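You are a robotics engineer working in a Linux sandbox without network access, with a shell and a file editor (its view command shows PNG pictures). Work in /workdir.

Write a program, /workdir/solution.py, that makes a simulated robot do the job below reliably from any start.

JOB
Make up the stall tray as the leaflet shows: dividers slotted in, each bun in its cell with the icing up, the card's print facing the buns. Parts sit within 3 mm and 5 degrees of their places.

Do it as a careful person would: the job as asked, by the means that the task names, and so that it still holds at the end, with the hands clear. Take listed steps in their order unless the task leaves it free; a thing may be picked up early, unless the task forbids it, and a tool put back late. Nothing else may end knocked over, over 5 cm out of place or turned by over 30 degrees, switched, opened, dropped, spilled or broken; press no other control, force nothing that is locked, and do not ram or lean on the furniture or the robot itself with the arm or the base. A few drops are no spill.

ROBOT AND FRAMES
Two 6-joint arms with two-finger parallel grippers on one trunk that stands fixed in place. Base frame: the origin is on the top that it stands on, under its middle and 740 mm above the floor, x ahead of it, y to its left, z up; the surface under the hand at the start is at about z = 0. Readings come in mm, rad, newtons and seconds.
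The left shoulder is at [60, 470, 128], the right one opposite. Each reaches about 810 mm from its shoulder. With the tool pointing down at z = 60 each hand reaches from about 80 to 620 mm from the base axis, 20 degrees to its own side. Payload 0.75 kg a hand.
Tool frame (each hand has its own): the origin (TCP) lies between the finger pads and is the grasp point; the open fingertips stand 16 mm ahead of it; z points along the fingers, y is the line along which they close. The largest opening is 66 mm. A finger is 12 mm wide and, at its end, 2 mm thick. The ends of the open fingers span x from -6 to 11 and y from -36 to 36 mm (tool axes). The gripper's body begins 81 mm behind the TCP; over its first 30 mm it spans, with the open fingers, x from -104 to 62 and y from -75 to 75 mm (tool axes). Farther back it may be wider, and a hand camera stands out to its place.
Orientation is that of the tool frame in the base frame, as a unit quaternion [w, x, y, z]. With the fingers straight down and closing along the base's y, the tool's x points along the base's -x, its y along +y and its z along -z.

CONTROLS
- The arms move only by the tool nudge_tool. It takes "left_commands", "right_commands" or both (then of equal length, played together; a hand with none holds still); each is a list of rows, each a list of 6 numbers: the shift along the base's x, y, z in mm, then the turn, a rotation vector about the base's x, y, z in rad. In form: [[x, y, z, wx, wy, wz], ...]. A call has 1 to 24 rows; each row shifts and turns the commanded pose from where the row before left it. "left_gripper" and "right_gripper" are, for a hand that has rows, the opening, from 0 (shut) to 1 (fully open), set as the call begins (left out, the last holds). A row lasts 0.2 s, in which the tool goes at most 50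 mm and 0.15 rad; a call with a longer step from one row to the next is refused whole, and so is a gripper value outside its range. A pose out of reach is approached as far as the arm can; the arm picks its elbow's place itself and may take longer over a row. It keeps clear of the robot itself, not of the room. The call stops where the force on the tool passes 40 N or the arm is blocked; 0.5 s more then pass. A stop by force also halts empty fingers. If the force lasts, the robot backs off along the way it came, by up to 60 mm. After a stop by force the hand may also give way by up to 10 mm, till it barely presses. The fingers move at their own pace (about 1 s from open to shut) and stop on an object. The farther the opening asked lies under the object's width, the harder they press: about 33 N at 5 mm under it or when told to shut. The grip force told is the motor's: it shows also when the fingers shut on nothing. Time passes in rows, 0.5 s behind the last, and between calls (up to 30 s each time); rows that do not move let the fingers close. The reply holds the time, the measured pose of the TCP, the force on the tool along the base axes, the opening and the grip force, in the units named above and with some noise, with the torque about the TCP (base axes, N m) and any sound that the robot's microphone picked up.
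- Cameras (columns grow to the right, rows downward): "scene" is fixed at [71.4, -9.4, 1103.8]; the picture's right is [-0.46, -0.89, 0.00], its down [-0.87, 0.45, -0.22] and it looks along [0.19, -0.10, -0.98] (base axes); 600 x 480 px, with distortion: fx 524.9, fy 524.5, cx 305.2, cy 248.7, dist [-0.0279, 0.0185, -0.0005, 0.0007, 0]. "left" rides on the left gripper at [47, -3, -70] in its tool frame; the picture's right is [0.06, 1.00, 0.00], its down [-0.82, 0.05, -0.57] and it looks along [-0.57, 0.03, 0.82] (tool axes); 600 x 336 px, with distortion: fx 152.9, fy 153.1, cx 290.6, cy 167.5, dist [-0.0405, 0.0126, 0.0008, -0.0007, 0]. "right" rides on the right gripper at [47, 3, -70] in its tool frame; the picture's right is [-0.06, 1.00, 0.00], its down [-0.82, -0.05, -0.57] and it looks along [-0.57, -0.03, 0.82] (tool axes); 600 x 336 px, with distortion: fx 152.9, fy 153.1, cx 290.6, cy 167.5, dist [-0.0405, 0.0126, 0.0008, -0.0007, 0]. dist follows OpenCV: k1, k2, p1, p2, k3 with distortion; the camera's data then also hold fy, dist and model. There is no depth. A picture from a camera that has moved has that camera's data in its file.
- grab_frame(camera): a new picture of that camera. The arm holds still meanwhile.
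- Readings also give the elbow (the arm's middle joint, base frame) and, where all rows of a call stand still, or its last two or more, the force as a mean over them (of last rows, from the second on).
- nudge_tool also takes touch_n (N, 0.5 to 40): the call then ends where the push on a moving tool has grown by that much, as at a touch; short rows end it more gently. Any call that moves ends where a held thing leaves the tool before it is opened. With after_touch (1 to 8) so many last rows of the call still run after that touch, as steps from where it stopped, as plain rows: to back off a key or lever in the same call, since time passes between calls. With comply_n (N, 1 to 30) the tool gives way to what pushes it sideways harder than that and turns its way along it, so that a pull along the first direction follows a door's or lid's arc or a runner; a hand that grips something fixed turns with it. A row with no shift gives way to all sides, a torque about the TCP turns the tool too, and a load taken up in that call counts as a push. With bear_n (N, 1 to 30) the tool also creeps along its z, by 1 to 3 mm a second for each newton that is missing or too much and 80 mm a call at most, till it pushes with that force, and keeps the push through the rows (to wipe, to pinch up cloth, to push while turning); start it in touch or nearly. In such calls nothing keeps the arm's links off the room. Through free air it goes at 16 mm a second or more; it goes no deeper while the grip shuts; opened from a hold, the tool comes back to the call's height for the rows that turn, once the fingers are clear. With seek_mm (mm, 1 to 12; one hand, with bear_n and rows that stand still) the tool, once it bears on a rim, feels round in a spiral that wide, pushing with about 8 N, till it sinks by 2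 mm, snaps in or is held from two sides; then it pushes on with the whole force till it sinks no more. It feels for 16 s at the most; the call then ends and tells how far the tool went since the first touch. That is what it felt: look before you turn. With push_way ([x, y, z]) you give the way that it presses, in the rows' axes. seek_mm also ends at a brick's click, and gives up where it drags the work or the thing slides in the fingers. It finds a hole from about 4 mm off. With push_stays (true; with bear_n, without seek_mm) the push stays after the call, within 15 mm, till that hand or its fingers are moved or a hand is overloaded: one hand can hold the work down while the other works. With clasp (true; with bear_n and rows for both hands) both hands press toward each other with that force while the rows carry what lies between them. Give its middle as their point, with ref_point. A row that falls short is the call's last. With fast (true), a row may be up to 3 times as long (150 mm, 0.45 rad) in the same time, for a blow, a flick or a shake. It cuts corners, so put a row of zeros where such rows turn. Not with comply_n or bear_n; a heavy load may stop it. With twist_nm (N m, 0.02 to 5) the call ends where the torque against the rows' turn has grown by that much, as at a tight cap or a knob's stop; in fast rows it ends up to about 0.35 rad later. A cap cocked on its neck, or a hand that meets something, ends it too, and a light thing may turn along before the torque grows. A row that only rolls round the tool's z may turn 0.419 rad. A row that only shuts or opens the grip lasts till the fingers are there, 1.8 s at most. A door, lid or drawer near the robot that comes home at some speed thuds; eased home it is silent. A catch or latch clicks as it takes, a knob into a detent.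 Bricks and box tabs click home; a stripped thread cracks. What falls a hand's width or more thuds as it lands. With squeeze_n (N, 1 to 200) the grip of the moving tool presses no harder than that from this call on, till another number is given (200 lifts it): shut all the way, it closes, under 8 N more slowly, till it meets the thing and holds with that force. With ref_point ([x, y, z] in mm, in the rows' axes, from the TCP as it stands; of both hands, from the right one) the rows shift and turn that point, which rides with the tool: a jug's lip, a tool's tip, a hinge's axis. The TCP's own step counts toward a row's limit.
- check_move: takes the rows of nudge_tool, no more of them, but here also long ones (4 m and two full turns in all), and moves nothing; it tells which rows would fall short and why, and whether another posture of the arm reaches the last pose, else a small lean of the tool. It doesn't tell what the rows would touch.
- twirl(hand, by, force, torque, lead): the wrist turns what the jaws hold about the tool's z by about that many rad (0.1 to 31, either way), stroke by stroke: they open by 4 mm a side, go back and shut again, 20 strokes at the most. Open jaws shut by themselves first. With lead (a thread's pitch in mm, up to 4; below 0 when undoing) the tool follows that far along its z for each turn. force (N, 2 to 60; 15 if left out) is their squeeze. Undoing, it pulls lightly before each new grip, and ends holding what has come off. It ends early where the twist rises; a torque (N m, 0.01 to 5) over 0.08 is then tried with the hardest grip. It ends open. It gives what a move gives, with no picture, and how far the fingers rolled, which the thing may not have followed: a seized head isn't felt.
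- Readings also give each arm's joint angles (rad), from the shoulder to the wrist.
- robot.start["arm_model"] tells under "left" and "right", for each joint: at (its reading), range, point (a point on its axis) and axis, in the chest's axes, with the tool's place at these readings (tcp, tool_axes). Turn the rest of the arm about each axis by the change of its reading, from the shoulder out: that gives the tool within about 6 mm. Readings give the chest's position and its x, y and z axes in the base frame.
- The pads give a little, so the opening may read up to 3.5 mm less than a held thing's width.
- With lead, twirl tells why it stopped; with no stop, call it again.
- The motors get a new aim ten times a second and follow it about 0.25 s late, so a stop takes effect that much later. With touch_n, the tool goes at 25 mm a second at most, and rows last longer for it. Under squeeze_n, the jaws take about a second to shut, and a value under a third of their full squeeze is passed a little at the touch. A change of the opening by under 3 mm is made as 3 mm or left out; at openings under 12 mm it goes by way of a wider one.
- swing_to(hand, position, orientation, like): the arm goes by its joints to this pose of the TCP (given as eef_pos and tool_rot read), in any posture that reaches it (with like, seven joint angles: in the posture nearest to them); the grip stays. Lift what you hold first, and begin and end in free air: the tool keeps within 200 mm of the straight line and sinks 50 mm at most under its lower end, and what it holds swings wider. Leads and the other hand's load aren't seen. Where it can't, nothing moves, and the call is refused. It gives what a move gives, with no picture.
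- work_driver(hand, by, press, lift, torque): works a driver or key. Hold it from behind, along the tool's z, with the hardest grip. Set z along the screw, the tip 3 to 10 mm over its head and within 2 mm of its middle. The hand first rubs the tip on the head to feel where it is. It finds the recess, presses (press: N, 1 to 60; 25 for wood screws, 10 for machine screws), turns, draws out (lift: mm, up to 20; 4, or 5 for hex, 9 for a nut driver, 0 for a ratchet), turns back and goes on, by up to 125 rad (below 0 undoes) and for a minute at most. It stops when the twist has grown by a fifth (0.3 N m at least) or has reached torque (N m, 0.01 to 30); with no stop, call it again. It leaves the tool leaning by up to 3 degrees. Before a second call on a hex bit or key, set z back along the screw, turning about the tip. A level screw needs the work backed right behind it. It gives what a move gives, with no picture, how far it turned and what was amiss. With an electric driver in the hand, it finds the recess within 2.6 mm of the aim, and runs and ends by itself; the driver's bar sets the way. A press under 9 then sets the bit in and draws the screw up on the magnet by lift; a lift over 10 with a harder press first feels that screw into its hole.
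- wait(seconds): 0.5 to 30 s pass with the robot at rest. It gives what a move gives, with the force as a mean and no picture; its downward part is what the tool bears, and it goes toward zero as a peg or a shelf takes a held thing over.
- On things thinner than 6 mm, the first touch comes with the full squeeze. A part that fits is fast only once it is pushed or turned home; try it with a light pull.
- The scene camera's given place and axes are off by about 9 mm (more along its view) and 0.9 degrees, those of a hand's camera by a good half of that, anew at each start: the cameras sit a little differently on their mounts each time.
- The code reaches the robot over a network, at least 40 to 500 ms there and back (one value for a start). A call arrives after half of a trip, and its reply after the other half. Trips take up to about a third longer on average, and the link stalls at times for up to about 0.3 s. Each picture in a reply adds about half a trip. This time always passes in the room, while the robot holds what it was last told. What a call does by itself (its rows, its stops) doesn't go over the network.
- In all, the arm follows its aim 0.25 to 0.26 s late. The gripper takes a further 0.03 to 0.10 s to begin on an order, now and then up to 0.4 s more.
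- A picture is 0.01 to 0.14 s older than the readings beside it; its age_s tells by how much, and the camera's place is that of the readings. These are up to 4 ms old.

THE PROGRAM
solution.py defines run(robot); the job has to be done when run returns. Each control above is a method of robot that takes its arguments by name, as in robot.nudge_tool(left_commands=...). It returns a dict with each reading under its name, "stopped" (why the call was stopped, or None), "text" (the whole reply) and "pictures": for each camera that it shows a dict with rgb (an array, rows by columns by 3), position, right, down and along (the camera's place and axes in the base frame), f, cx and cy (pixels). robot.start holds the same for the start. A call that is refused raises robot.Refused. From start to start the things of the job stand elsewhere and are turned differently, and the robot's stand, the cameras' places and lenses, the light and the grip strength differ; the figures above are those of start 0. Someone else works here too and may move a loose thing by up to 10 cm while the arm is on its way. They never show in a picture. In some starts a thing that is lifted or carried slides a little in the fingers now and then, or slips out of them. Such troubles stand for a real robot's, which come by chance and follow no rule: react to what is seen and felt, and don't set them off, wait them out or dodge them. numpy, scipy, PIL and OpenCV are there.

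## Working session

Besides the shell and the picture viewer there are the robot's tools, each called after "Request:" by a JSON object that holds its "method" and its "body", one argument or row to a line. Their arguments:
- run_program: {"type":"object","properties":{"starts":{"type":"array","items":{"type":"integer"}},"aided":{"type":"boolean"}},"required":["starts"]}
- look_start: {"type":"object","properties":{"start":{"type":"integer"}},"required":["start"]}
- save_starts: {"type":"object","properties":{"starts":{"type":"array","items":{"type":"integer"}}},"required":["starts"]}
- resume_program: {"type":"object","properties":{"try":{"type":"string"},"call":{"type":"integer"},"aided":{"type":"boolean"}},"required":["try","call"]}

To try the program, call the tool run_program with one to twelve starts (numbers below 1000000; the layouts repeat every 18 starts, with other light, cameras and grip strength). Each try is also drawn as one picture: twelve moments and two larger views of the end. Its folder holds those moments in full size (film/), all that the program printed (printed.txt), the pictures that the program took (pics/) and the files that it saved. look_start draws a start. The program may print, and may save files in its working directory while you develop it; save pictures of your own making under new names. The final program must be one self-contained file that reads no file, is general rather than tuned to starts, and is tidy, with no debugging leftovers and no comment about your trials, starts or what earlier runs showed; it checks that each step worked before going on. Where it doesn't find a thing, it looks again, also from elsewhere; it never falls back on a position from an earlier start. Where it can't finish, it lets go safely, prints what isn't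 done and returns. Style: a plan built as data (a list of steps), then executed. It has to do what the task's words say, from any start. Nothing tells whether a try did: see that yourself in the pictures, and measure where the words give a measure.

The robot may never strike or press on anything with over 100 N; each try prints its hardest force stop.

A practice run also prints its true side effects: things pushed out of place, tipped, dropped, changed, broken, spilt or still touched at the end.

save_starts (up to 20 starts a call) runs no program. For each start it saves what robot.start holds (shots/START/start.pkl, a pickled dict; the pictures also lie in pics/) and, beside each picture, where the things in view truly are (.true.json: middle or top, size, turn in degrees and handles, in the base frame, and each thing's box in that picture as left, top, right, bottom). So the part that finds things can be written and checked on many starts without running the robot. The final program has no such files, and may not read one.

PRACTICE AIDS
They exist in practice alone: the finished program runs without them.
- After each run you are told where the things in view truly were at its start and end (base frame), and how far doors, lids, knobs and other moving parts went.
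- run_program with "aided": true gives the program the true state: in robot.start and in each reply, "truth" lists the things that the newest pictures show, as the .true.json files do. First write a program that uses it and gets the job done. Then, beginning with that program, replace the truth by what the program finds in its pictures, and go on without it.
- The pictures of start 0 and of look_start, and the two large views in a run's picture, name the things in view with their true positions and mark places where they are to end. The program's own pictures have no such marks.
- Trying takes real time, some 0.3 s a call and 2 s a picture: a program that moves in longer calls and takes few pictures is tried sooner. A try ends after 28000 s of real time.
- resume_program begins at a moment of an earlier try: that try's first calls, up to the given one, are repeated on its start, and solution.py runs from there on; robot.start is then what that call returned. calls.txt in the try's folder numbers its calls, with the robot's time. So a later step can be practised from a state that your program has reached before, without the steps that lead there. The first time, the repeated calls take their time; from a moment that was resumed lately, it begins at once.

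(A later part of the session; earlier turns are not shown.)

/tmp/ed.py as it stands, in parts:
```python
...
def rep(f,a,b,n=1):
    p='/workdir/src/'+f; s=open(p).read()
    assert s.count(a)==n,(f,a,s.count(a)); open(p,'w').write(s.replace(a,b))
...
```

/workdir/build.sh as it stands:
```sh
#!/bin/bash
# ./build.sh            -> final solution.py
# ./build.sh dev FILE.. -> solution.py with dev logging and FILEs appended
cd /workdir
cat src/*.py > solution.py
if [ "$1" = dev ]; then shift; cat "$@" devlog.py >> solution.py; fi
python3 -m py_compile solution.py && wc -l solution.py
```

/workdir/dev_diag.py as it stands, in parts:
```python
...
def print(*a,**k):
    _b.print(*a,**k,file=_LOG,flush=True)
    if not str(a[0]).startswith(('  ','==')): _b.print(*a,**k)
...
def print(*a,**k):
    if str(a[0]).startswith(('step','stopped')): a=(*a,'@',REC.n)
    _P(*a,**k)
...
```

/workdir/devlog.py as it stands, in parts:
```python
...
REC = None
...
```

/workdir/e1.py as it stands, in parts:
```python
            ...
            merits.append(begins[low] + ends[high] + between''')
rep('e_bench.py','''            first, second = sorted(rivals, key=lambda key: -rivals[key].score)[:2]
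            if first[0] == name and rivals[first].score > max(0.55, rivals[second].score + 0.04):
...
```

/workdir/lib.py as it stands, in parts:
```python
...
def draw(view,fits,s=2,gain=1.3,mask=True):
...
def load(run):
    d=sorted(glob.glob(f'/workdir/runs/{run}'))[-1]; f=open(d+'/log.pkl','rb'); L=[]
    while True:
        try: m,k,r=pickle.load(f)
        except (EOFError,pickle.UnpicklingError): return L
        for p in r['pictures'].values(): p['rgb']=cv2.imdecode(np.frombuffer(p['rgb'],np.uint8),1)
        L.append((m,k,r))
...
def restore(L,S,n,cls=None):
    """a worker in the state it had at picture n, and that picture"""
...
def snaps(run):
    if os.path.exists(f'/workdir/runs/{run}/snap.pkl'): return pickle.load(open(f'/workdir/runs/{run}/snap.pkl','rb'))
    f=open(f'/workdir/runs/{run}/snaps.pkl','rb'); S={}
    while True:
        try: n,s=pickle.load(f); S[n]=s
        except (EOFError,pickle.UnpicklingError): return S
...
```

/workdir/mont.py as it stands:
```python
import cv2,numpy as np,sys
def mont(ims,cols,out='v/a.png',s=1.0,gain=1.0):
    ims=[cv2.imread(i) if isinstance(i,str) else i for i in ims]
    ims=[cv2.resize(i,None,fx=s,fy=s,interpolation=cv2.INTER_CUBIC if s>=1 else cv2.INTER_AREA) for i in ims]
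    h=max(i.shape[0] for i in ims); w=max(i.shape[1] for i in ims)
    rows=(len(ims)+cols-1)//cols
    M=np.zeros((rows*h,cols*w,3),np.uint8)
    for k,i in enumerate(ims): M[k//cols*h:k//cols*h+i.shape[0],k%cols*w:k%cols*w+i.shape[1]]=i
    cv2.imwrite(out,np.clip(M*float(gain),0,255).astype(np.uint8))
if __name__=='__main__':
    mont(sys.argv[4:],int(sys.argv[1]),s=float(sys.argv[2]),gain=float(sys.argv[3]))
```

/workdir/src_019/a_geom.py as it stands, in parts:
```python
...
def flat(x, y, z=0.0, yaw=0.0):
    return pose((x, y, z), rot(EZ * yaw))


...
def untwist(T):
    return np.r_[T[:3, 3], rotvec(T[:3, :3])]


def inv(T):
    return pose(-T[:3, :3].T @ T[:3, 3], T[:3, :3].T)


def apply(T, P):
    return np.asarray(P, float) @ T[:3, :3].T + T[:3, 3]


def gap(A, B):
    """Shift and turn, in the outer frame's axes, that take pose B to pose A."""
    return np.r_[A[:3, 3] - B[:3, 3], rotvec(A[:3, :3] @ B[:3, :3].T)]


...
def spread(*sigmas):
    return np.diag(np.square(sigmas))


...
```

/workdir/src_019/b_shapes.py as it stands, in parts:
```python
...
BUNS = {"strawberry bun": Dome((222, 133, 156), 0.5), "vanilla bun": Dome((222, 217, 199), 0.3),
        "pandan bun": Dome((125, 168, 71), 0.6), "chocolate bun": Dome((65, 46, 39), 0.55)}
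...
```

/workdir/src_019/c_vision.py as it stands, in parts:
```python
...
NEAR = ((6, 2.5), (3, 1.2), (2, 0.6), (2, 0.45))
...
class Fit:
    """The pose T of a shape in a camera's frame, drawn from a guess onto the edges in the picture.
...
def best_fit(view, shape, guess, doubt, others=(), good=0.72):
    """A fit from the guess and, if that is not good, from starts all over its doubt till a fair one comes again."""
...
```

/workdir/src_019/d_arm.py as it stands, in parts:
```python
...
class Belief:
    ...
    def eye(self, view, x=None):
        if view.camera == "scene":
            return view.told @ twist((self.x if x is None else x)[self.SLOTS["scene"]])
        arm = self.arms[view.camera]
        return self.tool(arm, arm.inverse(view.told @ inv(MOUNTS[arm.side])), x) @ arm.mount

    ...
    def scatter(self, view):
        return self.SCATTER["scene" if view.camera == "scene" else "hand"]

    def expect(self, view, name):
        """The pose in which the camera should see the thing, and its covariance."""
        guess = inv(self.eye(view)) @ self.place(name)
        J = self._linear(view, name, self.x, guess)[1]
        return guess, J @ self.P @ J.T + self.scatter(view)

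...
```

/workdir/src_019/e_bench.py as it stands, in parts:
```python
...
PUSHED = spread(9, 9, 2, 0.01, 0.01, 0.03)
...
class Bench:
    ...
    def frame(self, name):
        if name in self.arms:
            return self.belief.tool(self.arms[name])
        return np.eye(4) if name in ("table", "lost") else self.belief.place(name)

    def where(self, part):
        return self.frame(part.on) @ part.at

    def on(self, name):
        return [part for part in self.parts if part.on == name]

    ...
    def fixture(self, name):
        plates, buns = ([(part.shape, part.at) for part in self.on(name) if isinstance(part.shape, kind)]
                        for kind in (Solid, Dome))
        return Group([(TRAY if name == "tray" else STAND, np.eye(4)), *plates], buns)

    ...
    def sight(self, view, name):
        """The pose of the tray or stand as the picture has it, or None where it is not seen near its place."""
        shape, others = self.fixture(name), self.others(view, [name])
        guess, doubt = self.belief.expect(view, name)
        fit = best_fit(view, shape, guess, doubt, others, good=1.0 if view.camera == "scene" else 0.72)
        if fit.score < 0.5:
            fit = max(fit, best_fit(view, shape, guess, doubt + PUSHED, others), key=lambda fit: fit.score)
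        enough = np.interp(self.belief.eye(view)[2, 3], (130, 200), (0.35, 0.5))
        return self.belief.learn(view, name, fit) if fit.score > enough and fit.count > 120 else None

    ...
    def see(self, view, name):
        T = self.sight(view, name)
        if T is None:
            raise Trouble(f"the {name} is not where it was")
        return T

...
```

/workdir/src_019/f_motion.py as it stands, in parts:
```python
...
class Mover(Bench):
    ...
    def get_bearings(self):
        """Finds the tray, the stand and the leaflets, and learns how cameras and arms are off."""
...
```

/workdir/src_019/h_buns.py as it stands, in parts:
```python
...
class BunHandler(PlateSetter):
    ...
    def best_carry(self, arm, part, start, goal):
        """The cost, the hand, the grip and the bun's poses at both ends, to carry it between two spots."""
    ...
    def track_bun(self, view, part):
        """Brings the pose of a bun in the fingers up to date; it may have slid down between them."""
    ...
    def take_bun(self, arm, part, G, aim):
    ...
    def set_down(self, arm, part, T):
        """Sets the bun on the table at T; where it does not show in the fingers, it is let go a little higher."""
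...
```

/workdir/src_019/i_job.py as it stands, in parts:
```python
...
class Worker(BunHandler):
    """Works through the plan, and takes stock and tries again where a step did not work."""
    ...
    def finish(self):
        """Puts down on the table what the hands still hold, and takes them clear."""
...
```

View /workdir/v/a.png

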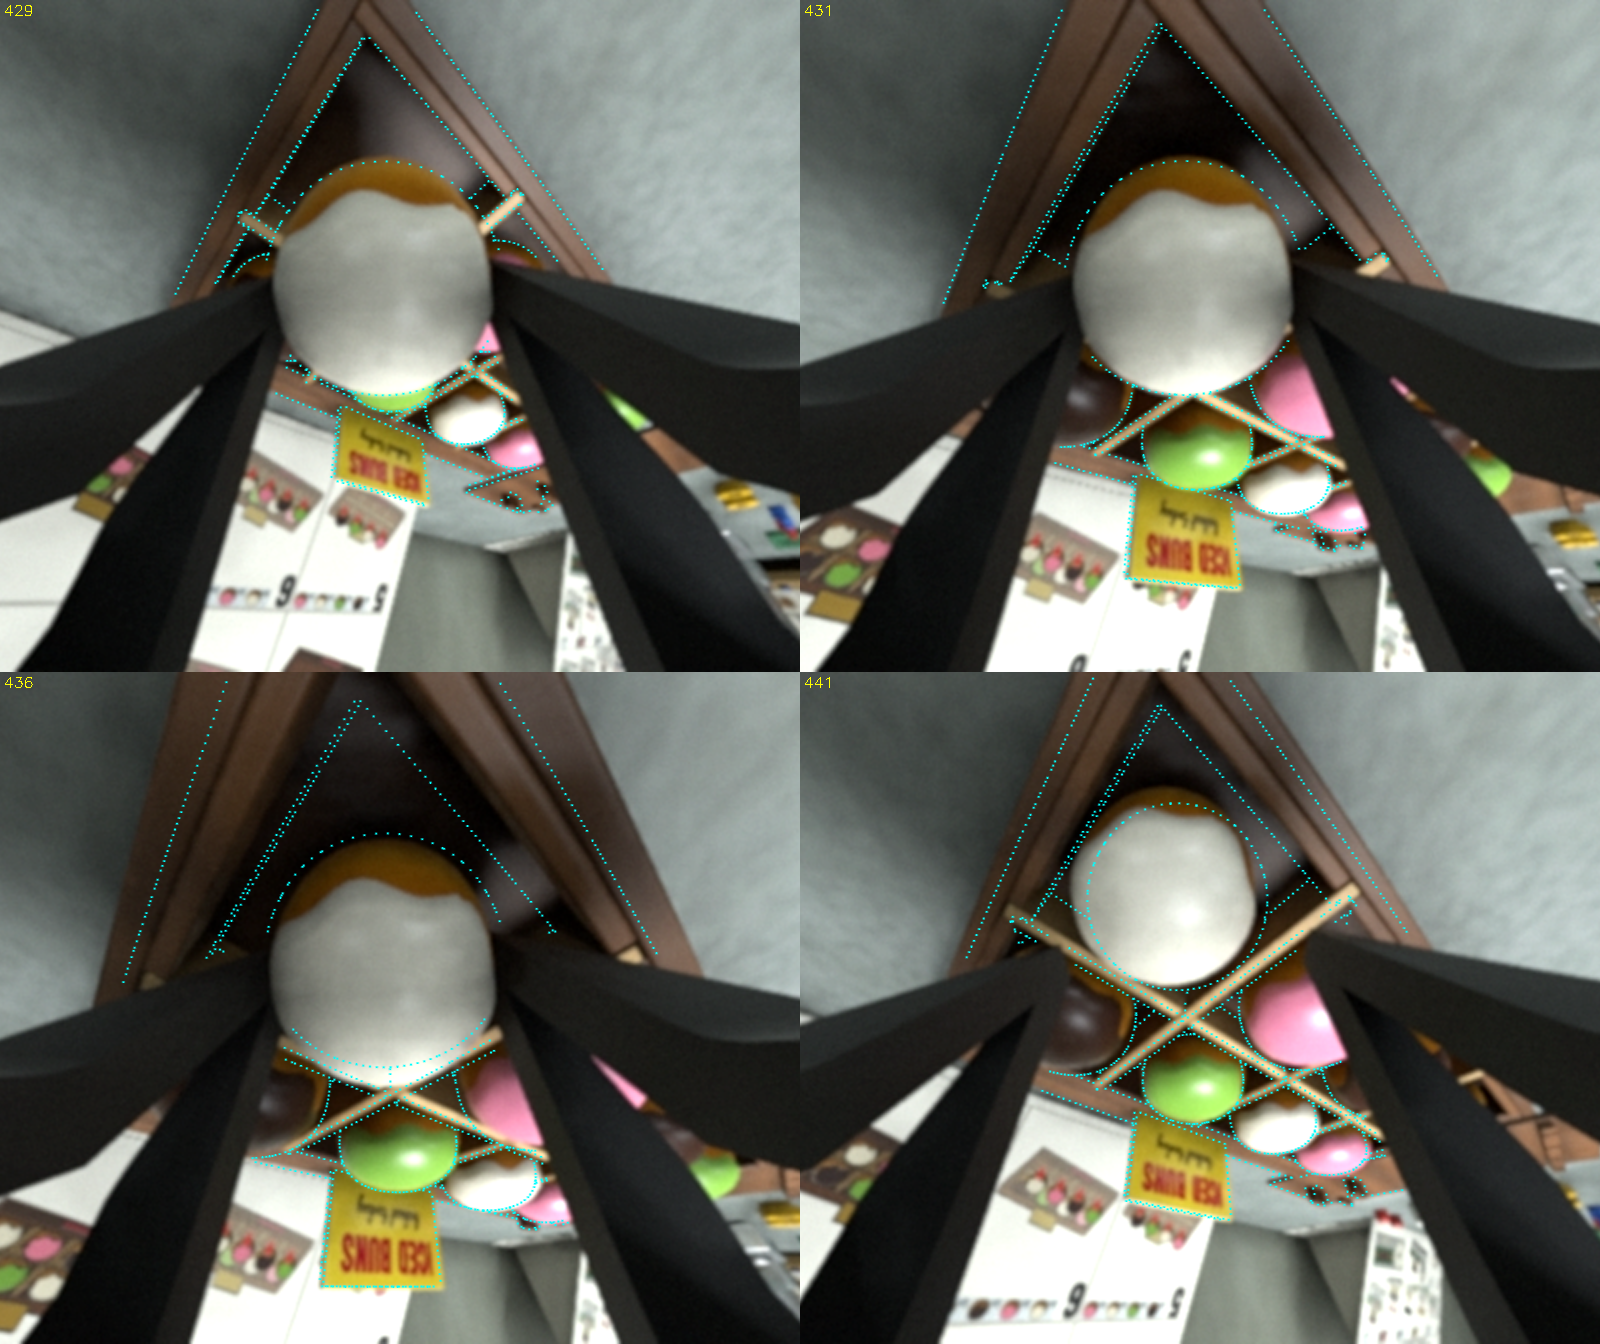

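```bash
cd /workdir && cat > t76.py <<'E'
from lib import *
import sys
for run in sys.argv[1:]:
    L=load(run); S=snaps(run); out=[]; N=0
    for n,s in S.items():
        if s['caller'] not in ('set_in_cell','lower','take_bun','check_bun') or s['cam']=='scene': continue
        b,v=restore(L,S,n)
        if s['caller']=='take_bun' and np.linalg.norm(gap(b.frame(s['cam']),b.frame('tray'))[:2])>150: continue
        shape,others=b.fixture('tray'),b.others(v,['tray']); guess,doubt=b.belief.expect(v,'tray')
        loose = 4 * doubt + spread(3, 3, 3, 0.02, 0.02, 0.02)
        a=Fit(v,shape,guess,loose,others,NEAR); f=best_fit(v,shape,guess,doubt,others); N+=1
        e=b.belief.eye(v); tcp=apply(inv(e),b.frame(s['cam'])[:3,3])
        d=lambda T:(apply(inv(T),tcp)-apply(inv(guess),tcp))
        def maha(f):
            m=untwist(inv(guess)@f.T); return m@np.linalg.solve(doubt+np.linalg.inv(f.info+1e-6*np.eye(6))+b.belief.scatter(v),m)
        if np.linalg.norm(d(f.T)-d(a.T))>1.5 or np.linalg.norm(d(f.T))>4: print(run[-7:],n,s['caller'],'near %.2f'%a.score,d(a.T).round(1),'%.0f'%maha(a),'best %.2f'%f.score,d(f.T).round(1),'%.0f'%maha(f),a.count,f.count,flush=True)
    print(run,N)
E
(python3 t76.py 019_start53 019_start42 019_start44 019_start45 > o1.txt &) ; python3 t76.py 019_start46 019_start32 019_start36 019_start22 > o2.txt; sleep 20; cat o1.txt o2.txt
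```

```text
start53 182 set_in_cell near 0.61 [ 2.  -0.3 -3.8] 2 best 0.62 [ 2.  -0.4 -3.8] 2 855 855
start53 436 set_in_cell near 0.35 [0.8 0.4 4.2] 106 best 0.39 [-4.9  0.1  2.3] 132 631 578
start53 441 set_in_cell near 0.42 [-2.2  1.6  1.7] 13 best 0.55 [-3.5  3.1 -0.7] 35 744 756
019_start53 119
019_start42 64
start44 21 lower near 0.69 [ 3.   1.2 -2.5] 6 best 0.70 [ 3.   1.  -2.5] 6 373 374
019_start44 99
start45 137 lower near 0.75 [ 2.9  1.4 -4.5] 9 best 0.75 [ 2.9  1.4 -4.5] 9 1038 1038
start45 148 lower near 0.64 [ 0.4 -3.9 -0.2] 3 best 0.70 [ 0.3 -4.6 -0.3] 5 1022 1039
019_start45 77
start46 21 lower near 0.80 [-2.6 -3.9 -2. ] 7 best 0.80 [-2.6 -3.9 -2. ] 7 422 422
start46 35 lower near 0.61 [-0.3 -1.5 -0. ] 2 best 0.68 [-3.3 -1.2  0. ] 4 528 514
start46 76 lower near 0.66 [-0.8  1.3 -4.6] 9 best 0.69 [-0.8  1.5 -4.6] 9 879 879
start46 472 set_in_cell near 0.61 [3.7 1.7 0.5] 32 best 0.63 [3.7 1.7 0.5] 32 1029 1030
019_start46 86
019_start32 102
start36 24 lower near 0.81 [ 3.  -2.1 -3.5] 15 best 0.81 [ 3.  -2.1 -3.5] 15 361 361
start36 202 set_in_cell near 0.71 [-1.4  4.1 -0.1] 19 best 0.71 [-1.4  4.1 -0.2] 20 983 984
start36 269 set_in_cell near 0.61 [-2.4  2.4  2.4] 38 best 0.62 [-2.4  2.4  2.4] 40 654 656
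019_start36 84
019_start22 94
```

```bash
cd /workdir && cat > t77.py <<'E'
from lib import *
run='019_start53'; L=load(run); S=snaps(run); ims=[]
for n in (429,431,436):
    b,v=restore(L,S,n); part=b.on('right')[0]; a0=part.at.copy(); b.track_bun(v,part); print(n,'bun',gap(part.at,a0)[:3])
    shape,others=b.fixture('tray'),b.others(v,['tray']); guess,doubt=b.belief.expect(v,'tray')
    print(' pred',apply(inv(b.frame('tray')),b.where(part)[:3,3]),'sd',np.sqrt(np.diag(doubt))*[1,1,1,57,57,57])
    loose = 4 * doubt + spread(3, 3, 3, 0.02, 0.02, 0.02)
    a=Fit(v,shape,guess,loose,others,NEAR); f=best_fit(v,shape,guess,doubt,others); g=best_fit(v,shape,guess,doubt+PUSHED,others)
    e=b.belief.eye(v); p=apply(inv(e),b.where(part)[:3,3])
    for x in (a,f,g): print('  ',round(x.score,3),x.count,apply(inv(x.T),p),untwist(inv(guess)@x.T)*[1,1,1,57,57,57])
    T=b.see(v,'tray'); print(' seen',apply(inv(T),b.where(part)[:3,3]))
    if n==431: ims+=[draw(v,[x],2,1.4,False)[:,200:1000] for x in (a,g)]
mont(ims,2)
E
python3 t77.py
```

```text
429 bun [0.06 0.09 0.05]
 pred [107.54 -37.22  82.65] sd [0.51 0.51 0.52 0.15 0.15 0.15]
   0.518 502 [107.87 -36.52  82.25] [-0.02 -0.44  0.1   0.13 -0.2  -0.03]
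   0.528 502 [107.71 -36.59  82.27] [-0.03 -0.51  0.26  0.06 -0.08 -0.01]
   0.528 503 [107.68 -36.6   82.27] [-0.04 -0.52  0.28  0.08 -0.08  0.01]
 seen [107.69 -36.61  82.28]
431 bun [-0.07  0.14 -0.05]
 pred [107.17 -36.4   36.6 ] sd [0.52 0.52 0.52 0.15 0.15 0.15]
   0.484 549 [107.49 -36.05  35.98] [-0.18 -0.39  0.16 -0.32 -0.14 -0.08]
   0.495 603 [107.38 -35.96  36.12] [-0.13 -0.49  0.18 -0.3  -0.06 -0.07]
   0.511 469 [112.56 -40.61  43.76] [-5.91  5.93 -4.11  2.13  0.76 -0.07]
 seen [112.72 -40.98  42.5 ]
436 bun [-1.14 -0.   -4.86]
 pred [107.76 -36.55  25.25] sd [0.71 0.72 0.53 0.15 0.15 0.22]
   0.384 569 [108.24 -36.25  30.19] [-1.    0.36 -2.16  1.31  1.02  0.01]
   0.419 533 [102.8  -36.6   27.64] [ 4.8  -0.35 -2.35  2.02 -0.69  0.77]
   0.416 534 [102.77 -36.54  27.81] [ 4.89 -0.29 -2.58  2.17 -0.78  0.75]
 seen [102.78 -36.69  27.43]
```

View /workdir/v/a.png

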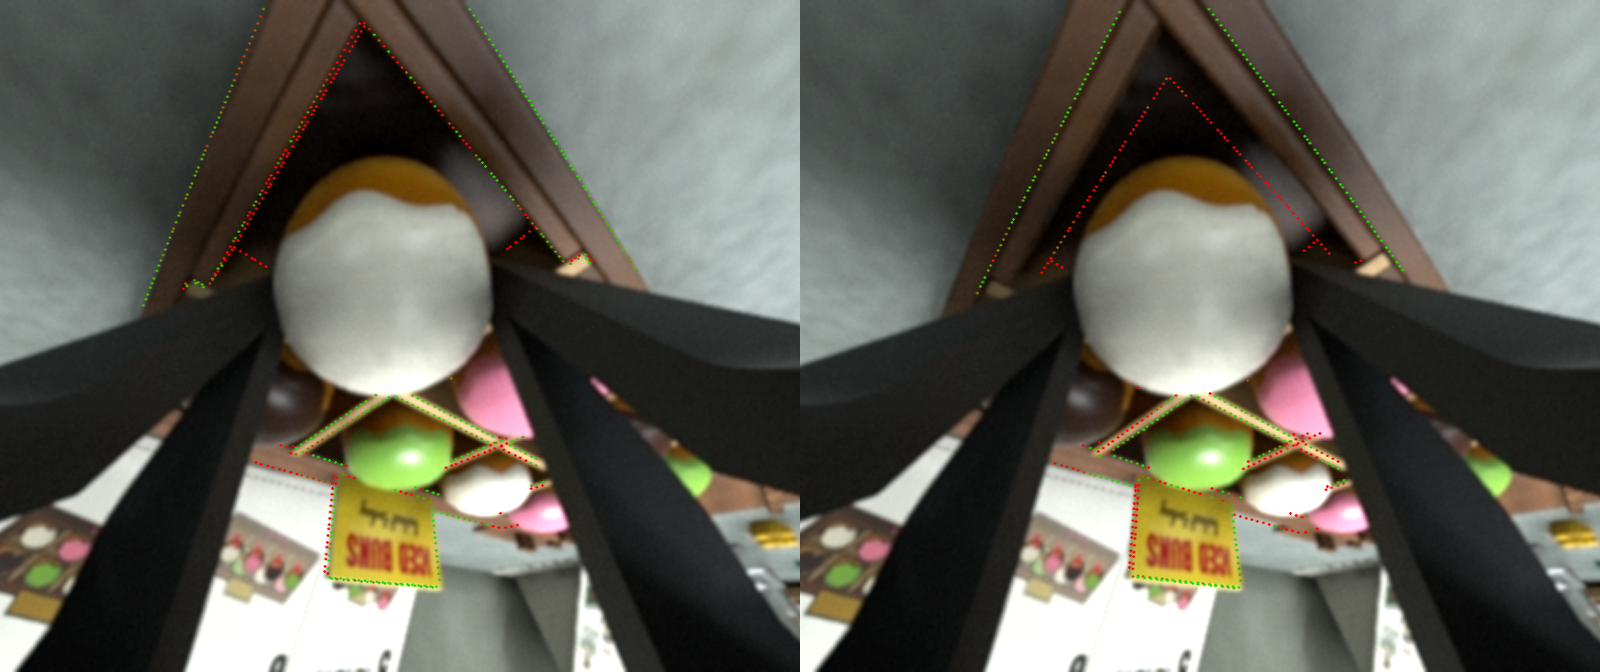

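```bash
cd /workdir && cat > t78.py <<'E'
from lib import *
import sys
rng=np.random.default_rng(1)
for run in sys.argv[1:]:
    L=load(run); S=snaps(run)
    for n,s in S.items():
        if s['caller'] not in ('set_in_cell','lower') or s['cam']=='scene' or (run=='019_start53' and 431<n<443): continue
        b,v=restore(L,S,n)
        shape,others=b.fixture('tray'),b.others(v,['tray']); guess,doubt=b.belief.expect(v,'tray')
        f=best_fit(v,shape,guess,doubt,others)
        e=b.belief.eye(v); tcp=apply(inv(e),b.frame(s['cam'])[:3,3]); d=lambda T:np.linalg.norm(apply(inv(T),tcp)-apply(inv(f.T),tcp))
        if f.score<0.56:
            g=best_fit(v,shape,guess,doubt+PUSHED,others); print('still',run[-2:],n,'%.3f %.3f %.1f h %.0f'%(f.score,g.score,d(g.T),e[2,3]),flush=True)
        if rng.random()<0.2:
            a=rng.uniform(0,6.28); r=rng.uniform(5,14); g2=guess@flat(r*np.cos(a),r*np.sin(a),0,rng.normal()*.015)
            f1=best_fit(v,shape,g2,doubt,others); g=best_fit(v,shape,g2,doubt+PUSHED,others)
            print('pushed',run[-2:],n,'%.3f %.1f %.3f %.1f true %.3f r %.0f'%(f1.score,d(f1.T),g.score,d(g.T),f.score,r),flush=True)
E
(timeout 560 python3 t78.py 019_start53 019_start42 019_start44 019_start45 > o1.txt &) ; timeout 560 python3 t78.py 019_start46 019_start32 019_start36 019_start22 > o2.txt; sleep 10; cat o1.txt o2.txt | grep still | wc -l;  cat o1.txt o2.txt | awk '$1=="still" && ($6>1.5 || $4<0.45)'; cat o1.txt o2.txt | grep pushed | wc -l; cat o1.txt o2.txt | awk '$1=="pushed" && $5>1.5'
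```

```text
53
still 53 431 0.496 0.515 10.1 h 95
82
pushed 53 255 0.296 12.1 0.578 0.0 true 0.579 r 13
pushed 53 266 0.245 8.8 0.583 0.0 true 0.581 r 13
pushed 53 388 0.314 13.0 0.535 0.1 true 0.535 r 12
pushed 53 390 0.341 9.5 0.346 1.4 true 0.537 r 9
pushed 53 431 0.409 6.2 0.497 0.0 true 0.496 r 8
pushed 53 498 0.372 6.6 0.546 0.0 true 0.547 r 7
pushed 42 213 0.457 6.6 0.715 0.0 true 0.717 r 14
pushed 42 242 0.334 17.5 0.812 0.1 true 0.810 r 14
pushed 42 283 0.379 12.2 0.696 0.0 true 0.693 r 10
pushed 42 353 0.483 6.4 0.719 0.0 true 0.719 r 10
pushed 42 372 0.336 5.4 0.727 0.0 true 0.724 r 11
pushed 42 376 0.423 8.5 0.677 0.0 true 0.679 r 7
pushed 44 34 0.547 6.3 0.547 6.3 true 0.626 r 11
pushed 44 84 0.346 2.8 0.534 0.0 true 0.535 r 8
pushed 46 288 0.310 9.5 0.649 0.1 true 0.646 r 11
pushed 46 324 0.313 13.0 0.589 0.0 true 0.592 r 11
pushed 46 468 0.399 6.2 0.583 0.0 true 0.582 r 7
pushed 46 472 0.338 13.8 0.628 0.0 true 0.628 r 12
pushed 32 267 0.279 13.4 0.553 0.0 true 0.556 r 14
pushed 32 289 0.445 7.0 0.660 0.0 true 0.659 r 14
pushed 32 333 0.346 11.0 0.658 0.0 true 0.658 r 10
pushed 32 408 0.452 8.2 0.683 0.0 true 0.681 r 11
pushed 32 420 0.378 9.9 0.647 0.0 true 0.643 r 7
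pushed 32 424 0.342 8.4 0.426 5.6 true 0.641 r 7
pushed 32 471 0.391 13.3 0.414 6.5 true 0.642 r 8
pushed 36 80 0.359 11.4 0.632 0.0 true 0.634 r 12
pushed 36 111 0.490 4.0 0.636 0.0 true 0.640 r 7
pushed 36 185 0.483 6.1 0.519 16.5 true 0.710 r 7
```

```bash
cd /workdir && python3 - <<'E'
from ed import *
rep('e_bench.py','''            fit = max(fit, best_fit(view, shape, guess, doubt + PUSHED, others), key=lambda fit: fit.score)
''','''            pushed = best_fit(view, shape, guess, doubt + PUSHED, others)
            fit = pushed if pushed.score > fit.score + 0.06 else fit
''')
E
grep -il "dent" runs/*/*.txt | head; ls runs/019_start53; grep -h -o "gripper_force[^,]*" runs/019_start53/calls.txt | head -3; head -30 runs/019_start53/calls.txt | cut -c1-160
```

```text
calls.txt
diag.txt
film
film.png
log.pkl
pics
printed.txt
snaps.pkl
solution.py
1 0.8 s swing_to
2 5.4 s nudge_tool
3 6.2 s swing_to
4 9.6 s nudge_tool
5 9.7 s grab_frame
6 18.9 s nudge_tool
7 18.9 s grab_frame
8 23.5 s nudge_tool
9 26.8 s nudge_tool
10 26.9 s grab_frame
11 32.6 s nudge_tool
12 41.7 s nudge_tool
13 41.8 s grab_frame
14 44.5 s nudge_tool
15 44.6 s grab_frame
16 47.7 s nudge_tool
17 48.9 s nudge_tool
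18 52.1 s nudge_tool
19 55.8 s nudge_tool
20 60.2 s nudge_tool
21 60.3 s grab_frame
22 64.0 s nudge_tool
23 64.1 s grab_frame
24 67.0 s nudge_tool
25 67.1 s grab_frame
26 71.8 s nudge_tool
27 71.9 s grab_frame
28 75.6 s nudge_tool
29 79.0 s nudge_tool
30 79.1 s grab_frame
```

```bash
cd /workdir && cat > dev_dent.py <<'E'

def run(robot):
    global BUN_SQUEEZE
    w=Worker(robot); w.get_bearings()
    for name,force in zip(BUNS,(4,5.5,8,15)):
        BUN_SQUEEZE=force
        part=min((p for p in w.parts if p.name==name and p.on=='table'),key=lambda p:np.linalg.norm(p.at[:2,3]-(300,-330)))
        spot=part.at[:3,3].copy(); arm=w.arms['right']
        _,_,G,here,there=w.best_carry(arm,part,spot,spot)
        try: w.take_bun(arm,part,G,here)
        except Trouble as t: print(t)
        print(name,force,spot,arm.opening,REC.last['right_gripper_force'])
        if part.on=='right': w.set_down(arm,part,here)
    w.finish()
E
./build.sh dev dev_dent.py
```

```text
2188 solution.py
```

Request:
{"method": "run_program", "body": {
  "starts": [53],
  "aided": true
}}

```text
start 53: the program ran to its end; ended at 149 s after 67 calls; force stops 0; side effects: none; picture: runs/020_start53/film.png
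truly, at the start (base frame, mm): wooden stall tray middle [385.0, 13.0, 14.0], turned -89.0 degrees; long divider middle [400.0, 386.0, 17.0], turned -2.0 degrees; short divider middle [329.0, 348.0, 17.0], turned -2.0 degrees; short divider middle [327.0, 308.0, 17.0], turned -2.0 degrees; short divider middle [326.0, 268.0, 17.0], turned -2.0 degrees; stall card middle [487.0, 303.0, 41.0], turned -2.0 degrees; strawberry bun middle [267.0, -337.0, 19.0], turned -30.0 degrees; vanilla bun middle [470.0, -334.0, 19.0], turned -83.0 degrees; pandan bun middle [472.0, -201.0, 19.0], turned 116.0 degrees; chocolate bun middle [365.0, -358.0, 19.0], turned 81.0 degrees; pandan bun middle [570.0, -373.0, 19.0], turned -37.0 degrees; chocolate bun middle [419.0, -472.0, 19.0], turned -105.0 degrees; strawberry bun middle [389.0, -207.0, 19.0], turned 173.0 degrees; vanilla bun middle [252.0, -464.0, 19.0], turned -2.0 degrees; leaflet middle [629.0, -59.0, 133.0], turned -88.0 degrees; divider stand middle [398.0, 326.0, 12.0], turned -92.0 degrees
truly, at the end (base frame, mm): wooden stall tray middle [385.0, 13.0, 14.0], turned -89.0 degrees; long divider middle [400.0, 386.0, 17.0], turned -2.0 degrees; short divider middle [329.0, 348.0, 17.0], turned -2.0 degrees; short divider middle [327.0, 308.0, 17.0], turned -2.0 degrees; short divider middle [326.0, 268.0, 17.0], turned -2.0 degrees; stall card middle [487.0, 303.0, 41.0], turned -2.0 degrees; strawberry bun middle [267.0, -336.0, 19.0], turned -30.0 degrees; vanilla bun middle [470.0, -334.0, 19.0], turned -83.0 degrees; pandan bun middle [470.0, -199.0, 19.0], turned 116.0 degrees; chocolate bun middle [366.0, -360.0, 19.0], turned 82.0 degrees; pandan bun middle [570.0, -373.0, 19.0], turned -37.0 degrees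; chocolate bun middle [419.0, -472.0, 19.0], turned -105.0 degrees; strawberry bun middle [389.0, -207.0, 19.0], turned 173.0 degrees; vanilla bun middle [254.0, -463.0, 19.0], turned -2.0 degrees; rod guide middle [300.0, 520.0, 8.0], turned -90.0 degrees; piston middle [375.0, 525.0, 44.0], turned -90.0 degrees
strawberry bun 4 [ 268.28 -339.02   19.  ] 49.9 2.6
vanilla bun 5.5 [ 254.73 -466.96   19.  ] 48.2 3.6
pandan bun 8 [ 472.94 -204.77   19.  ] 45.3 7.1
chocolate bun 15 [ 368.   -364.28   19.  ] 40.9 11.5
calls 67 robot time 149.3 real 135 cpu 20
```

```bash
cd /workdir && python3 - <<'E'
from lib import *
L=load('020_start53')
seen=set()
for n,(m,k,r) in enumerate(L):
    t=r.get('truth')
    if isinstance(t,dict): t=t.get('things',t)
    for x in t or []:
        if 'bun' in x['name']:
            key=(x['name'],str({a:b for a,b in x.items() if a not in('centre','yaw','box','tilt','name','boxes')}))
            if key not in seen: seen.add(key); print(n,key)
print([ (n,m) for n,(m,k,r) in enumerate(L) if m=='grab_frame'])
for n,(m,k,r) in enumerate(L):
    if 'squeeze_n' in k: print(n,k['squeeze_n'],r['text'][-600:] if n>55 else '',[ (L[j][2].get('right_opening'),L[j][2].get('right_gripper_force')) for j in range(n,n+5) if j<len(L)])
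E
cat runs/020_start53/printed.txt
```

```text
0 ('strawberry bun', "{'size': [56.0, 56.0, 38.0], 'foot_top_z': [0.0, 38.0]}")
0 ('vanilla bun', "{'size': [56.0, 56.0, 38.0], 'foot_top_z': [0.0, 38.0]}")
0 ('pandan bun', "{'size': [56.0, 56.0, 38.0], 'foot_top_z': [0.0, 38.0]}")
0 ('chocolate bun', "{'size': [56.0, 56.0, 38.0], 'foot_top_z': [0.0, 38.0]}")
18 ('strawberry bun', "{'size': [56.0, 56.0, 38.0], 'foot_top_z': [44.0, 82.0]}")
20 ('strawberry bun', "{'size': [56.0, 56.0, 38.0], 'foot_top_z': [45.0, 83.0]}")
31 ('vanilla bun', "{'size': [56.0, 56.0, 38.0], 'foot_top_z': [44.0, 83.0]}")
33 ('vanilla bun', "{'size': [56.0, 56.0, 38.0], 'foot_top_z': [44.0, 82.0]}")
44 ('pandan bun', "{'size': [56.0, 56.0, 38.0], 'foot_top_z': [42.0, 81.0]}")
46 ('pandan bun', "{'size': [56.0, 56.0, 38.0], 'foot_top_z': [43.0, 81.0]}")
57 ('chocolate bun', "{'size': [56.0, 56.0, 38.0], 'foot_top_z': [46.0, 84.0]}")
61 ('chocolate bun', "{'size': [56.0, 56.0, 38.0], 'foot_top_z': [1.0, 39.0]}")
[(5, 'grab_frame'), (7, 'grab_frame'), (10, 'grab_frame'), (13, 'grab_frame'), (15, 'grab_frame'), (19, 'grab_frame'), (21, 'grab_frame'), (26, 'grab_frame'), (28, 'grab_frame'), (32, 'grab_frame'), (34, 'grab_frame'), (39, 'grab_frame'), (41, 'grab_frame'), (45, 'grab_frame'), (47, 'grab_frame'), (52, 'grab_frame'), (54, 'grab_frame'), (58, 'grab_frame'), (60, 'grab_frame')]
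17 4  [(51.0, 3.1), (49.9, 2.6), (None, None), (49.9, 2.5), (None, None)]
30 5.5  [(50.8, 2.7), (48.2, 3.6), (None, None), (48.2, 3.3), (None, None)]
43 8  [(48.0, 5.8), (45.3, 7.1), (None, None), (45.3, 7.0), (None, None)]
56 15 oint angles: [-0.003, -0.515, 0.0, 1.847, -0.049, 1.845, 0.012]
left_elbow: [-35.9, 470.1, 418.0]
right_eef_pos: [367.3, -355.9, 22.6]
right_tool_rot: [-0.003, -0.127, 0.992, 0.014]
right_wrist_force: [0.5, 0.5, 0.1]
right_mean force: [0.2, 0.2, -0.89]
right_moment: [-0.04, -0.02, 0.02]
right_opening: 46.6
right_gripper_force: 13.1
right_joint angles: [0.339, 0.136, 0.0, 2.142, 0.038, 0.864, 0.059]
right_elbow: [153.9, -437.0, 417.2]
right joints allow a turn about the tool's z of: [2.967, -3.142]
chest position: [0.0, 0.1, 127.9]
chest axes: [[1.0, 0.0, 0.0], [0.0, 1.0, 0.0], [0.0, 0.0, 1.0]] [(46.6, 13.1), (40.9, 11.5), (None, None), (40.9, 11.3), (None, None)]
strawberry bun 4 [ 268.28 -339.02   19.  ] 49.9 2.6
vanilla bun 5.5 [ 254.73 -466.96   19.  ] 48.2 3.6
pandan bun 8 [ 472.94 -204.77   19.  ] 45.3 7.1
chocolate bun 15 [ 368.   -364.28   19.  ] 40.9 11.5
calls 67 robot time 149.3 real 135 cpu 20
```

View /workdir/runs/020_start53/film.png

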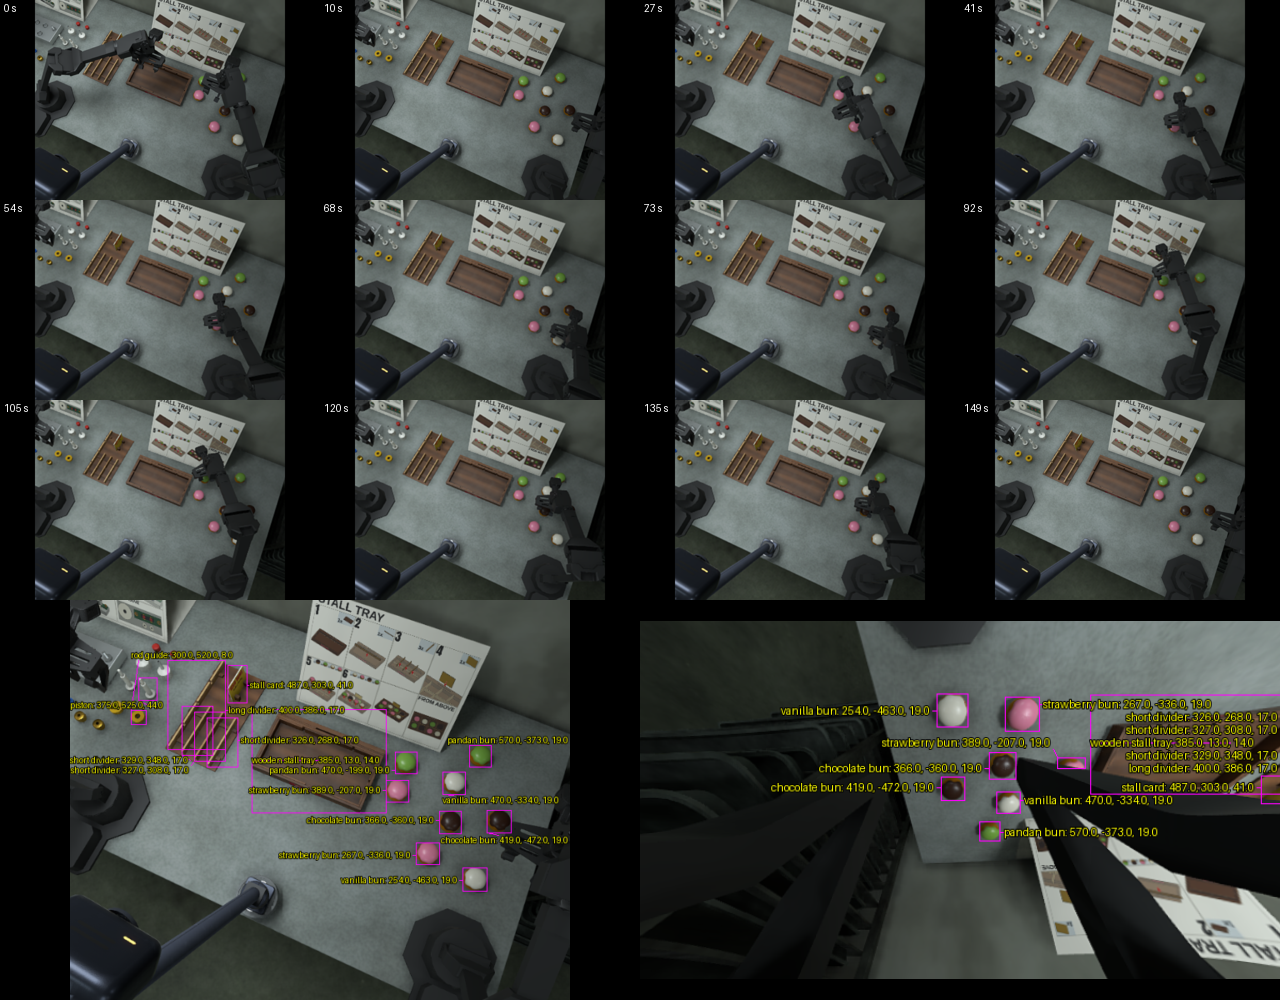

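```bash
cd /workdir && cat > t79.py <<'E'
import pickle,sys,glob,numpy as np
for d in sorted(sum((glob.glob('/workdir/runs/'+a) for a in sys.argv[1:]),[])):
    f=open(d+'/log.pkl','rb'); sq={'left':200,'right':200}; shut={'left':False,'right':False}; F=[];O=[]
    while True:
        try: m,k,r=pickle.load(f)
        except Exception: break
        for s in sq:
            if s+'_gripper' in k:
                shut[s]=k[s+'_gripper']==0
                if 'squeeze_n' in k: sq[s]=k['squeeze_n']
            if shut[s] and sq[s]<10 and s+'_opening' in r: F.append(r[s+'_gripper_force']); O.append(r[s+'_opening'])
    print(d[-11:],len(F),'force max %.1f mean %.1f'%(max(F),np.mean(F)),'opening min %.1f max %.1f'%(min(O),max(O)))
E
python3 t79.py '019*'
```

```text
019_start22 116 force max 6.9 mean 2.7 opening min 49.3 max 53.4
019_start32 140 force max 7.3 mean 3.6 opening min 48.0 max 53.0
019_start36 102 force max 6.5 mean 2.9 opening min 48.8 max 53.1
019_start42 68 force max 8.5 mean 3.7 opening min 48.3 max 52.1
019_start44 122 force max 8.9 mean 3.8 opening min 46.9 max 52.5
019_start45 83 force max 10.3 mean 4.2 opening min 47.4 max 52.2
019_start46 97 force max 6.9 mean 2.7 opening min 49.3 max 53.0
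019_start53 139 force max 6.6 mean 2.8 opening min 48.4 max 53.2
```

```bash
cd /workdir && cat > t80.py <<'E'
import pickle,sys,glob,numpy as np
for d in sorted(sum((glob.glob('/workdir/runs/'+a) for a in sys.argv[1:]),[])):
    f=open(d+'/log.pkl','rb'); sq={'left':200,'right':200}; shut={'left':False,'right':False}; n=-1; cur=None; print(d[-11:])
    while True:
        try: m,k,r=pickle.load(f); n+=1
        except Exception: break
        for s in sq:
            if s+'_gripper' in k:
                shut[s]=k[s+'_gripper']==0
                if 'squeeze_n' in k: sq[s]=k['squeeze_n']
                if cur: print('  ',' '.join(cur)); cur=None
                if shut[s] and sq[s]<10: cur=[s[0]+str(n)]
            if shut[s] and sq[s]<10 and s+'_opening' in r and cur is not None: cur.append('%.1f/%.1f'%(r[s+'_opening'],r[s+'_gripper_force']))
E
python3 t80.py 019_start45 019_start44 019_start22 | cut -c1-150
```

```text
019_start22
   r155 51.2/6.9 49.6/2.6 49.6/3.2 49.6/2.3
   l169 52.2/6.1 50.9/2.2 50.9/2.2 50.9/2.1 50.9/2.5 50.9/2.0
   r188 51.8/6.1 50.2/2.8 50.2/2.6 50.2/2.6 50.2/2.2 50.2/2.4
   r206 50.6/2.6 50.6/2.8 50.6/2.6 50.6/2.3 50.6/2.9 50.6/2.8 50.6/2.8 50.6/2.6 50.6/2.4 50.6/2.7 50.6/2.6 50.6/2.6 50.6/2.3 50.6/2.5
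   r232 50.9/3.0 50.6/2.3 50.6/2.4 50.6/2.1 50.6/2.6 50.6/2.9 50.6/2.1 50.6/2.3 50.6/2.7 50.6/2.8 50.6/2.0 50.6/2.1 50.6/2.5
   r257 52.2/5.4 50.6/1.9 50.6/2.9 50.6/2.7 50.6/2.9 50.6/2.4 50.6/2.9 50.6/2.5
   r277 51.8/5.6 50.2/2.7 50.2/2.2 50.2/3.0 50.2/2.7 50.2/2.8 50.2/2.6
   r296 52.8/4.8 50.2/2.1 50.2/2.8 50.2/2.5 50.2/2.3 50.2/2.5 50.2/2.6 50.2/1.8 50.2/2.0 50.2/2.3 50.2/2.4 50.2/2.6 50.2/2.4 50.2/2.1
   r322 51.5/5.8 49.9/2.3 49.9/2.9 49.9/2.3 49.9/2.7 49.9/2.2
   r340 53.4/4.2 50.9/2.7 50.9/2.1 50.9/1.8
   l354 51.2/6.0 49.9/2.6 49.9/2.8 49.9/2.2 49.9/2.8 49.9/2.3 49.9/2.2
   l373 50.6/5.6 49.3/2.1 49.3/2.8 49.3/3.1 49.3/2.3 49.3/2.7
   r392 51.8/2.7 50.9/1.9 50.9/2.4 50.9/2.5 50.9/2.1 50.9/2.5 50.9/2.4 50.9/2.1
   r412 53.1/4.6 50.9/2.3 50.9/1.7 50.9/2.6 50.9/2.5 50.9/2.3 50.9/2.4 50.9/2.2 50.9/2.7 50.9/2.2 50.9/2.2 50.9/2.2 50.9/2.3
019_start44
   r181 51.5/6.4 47.9/4.9 47.9/4.8 47.9/5.0 47.9/5.3 47.9/4.9
   r199 52.5/2.8 47.9/4.7 47.9/4.5 47.9/4.7 47.9/5.0 47.9/4.6 47.9/4.5 47.9/5.0 47.9/4.8 47.9/4.7
   r222 50.5/7.3 50.2/2.7 50.2/1.8 50.2/2.7 50.2/2.3 50.2/3.3 50.2/2.6
   r241 51.2/8.7 47.5/5.0 47.5/5.2 47.5/4.9 47.5/5.4 47.5/5.2 47.5/5.4 47.5/5.1 47.5/5.1 47.5/4.6
   r263 51.8/7.4 50.2/3.3 50.2/3.0 50.2/2.6 50.2/2.5 50.2/2.6 50.2/2.6
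   r282 52.1/6.8 50.8/1.8 50.8/2.1 50.8/1.8 50.8/2.3 50.8/2.9 50.8/2.1 50.8/2.0 50.8/2.2 50.8/2.6 50.8/2.4 50.8/1.7
   r306 51.2/3.1 49.5/3.2 49.5/2.7 49.5/3.2 49.5/2.3 49.5/2.9 49.5/3.0 49.5/3.2 49.5/3.0 49.5/2.8 49.5/3.5
   l330 52.1/8.9 48.2/4.2 48.2/3.1 48.2/3.5 48.2/3.1 48.2/3.5 48.2/2.9
   l349 50.5/8.8 49.2/2.6 49.2/3.1 49.2/3.0 49.2/2.8
   r367 50.5/8.3 46.9/4.9 46.9/4.7 46.9/5.5 46.9/5.2 46.9/5.4 46.9/5.1 46.9/4.9 46.9/5.1 46.9/4.8 46.9/5.0 46.9/5.4
   r391 50.5/7.0 50.2/2.8 50.2/2.2 50.2/2.7 50.2/2.7 50.2/3.1 50.2/2.9 50.2/3.2 50.2/2.6 50.2/2.9 50.2/2.8 50.2/2.8 50.2/3.0
   r416 51.5/6.7 50.2/2.3 50.2/2.7 50.2/3.0 50.2/2.3 50.2/2.7 50.2/2.5 50.2/2.8 50.2/2.6 50.2/2.7 50.2/2.1
   r439 51.5/6.0 50.2/2.9 50.2/2.1 50.2/2.8 50.2/3.3 50.2/2.8 50.2/2.8 50.2/2.6 50.2/2.9 50.2/2.0 50.2/2.5
019_start45
   r191 51.4/10.3 48.5/3.9 48.5/4.0 48.5/3.9 48.5/4.6 48.5/4.6 48.5/3.4 48.5/4.0 48.5/3.6 48.5/4.0 48.5/3.7 48.5/3.7
   l216 51.1/7.2 48.8/3.8 48.8/4.1 48.8/3.7 48.8/3.5
   r234 51.4/8.3 48.1/5.3 48.1/5.0 48.1/5.1 48.1/5.0 48.1/4.8 48.1/6.1
   r253 48.8/0.1 49.2/3.3 49.2/3.0 49.2/3.4 49.2/3.4 49.2/4.2
   r271 50.7/8.5 50.0/2.3 50.0/2.8 50.0/2.4 50.0/2.7 50.0/2.6 50.0/2.5 50.0/2.2 50.0/2.6
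   r292 47.7/0.3 47.4/4.6 47.4/5.2 47.4/4.6 47.4/4.9 47.4/5.0 47.4/5.1 47.4/4.9 47.4/5.1
   l314 50.3/2.7 50.0/2.1 50.0/2.6 50.0/2.2 50.0/2.5
   r332 52.2/7.2 48.8/4.6 48.8/5.0 48.8/5.0 48.8/4.7 48.8/4.9 48.8/4.5 48.8/4.6 48.8/4.7 48.8/4.6 48.8/5.1 48.8/4.7
   r356 50.0/7.0 48.8/3.9 48.8/3.9 48.8/3.7 48.8/4.4 48.8/4.2 48.8/3.9 48.8/4.0 48.8/3.8
   r377 48.8/10.1 48.5/3.1 48.5/3.9 48.5/3.4 48.5/4.0 48.5/3.1 48.5/3.3 48.5/3.4 48.5/3.8
```

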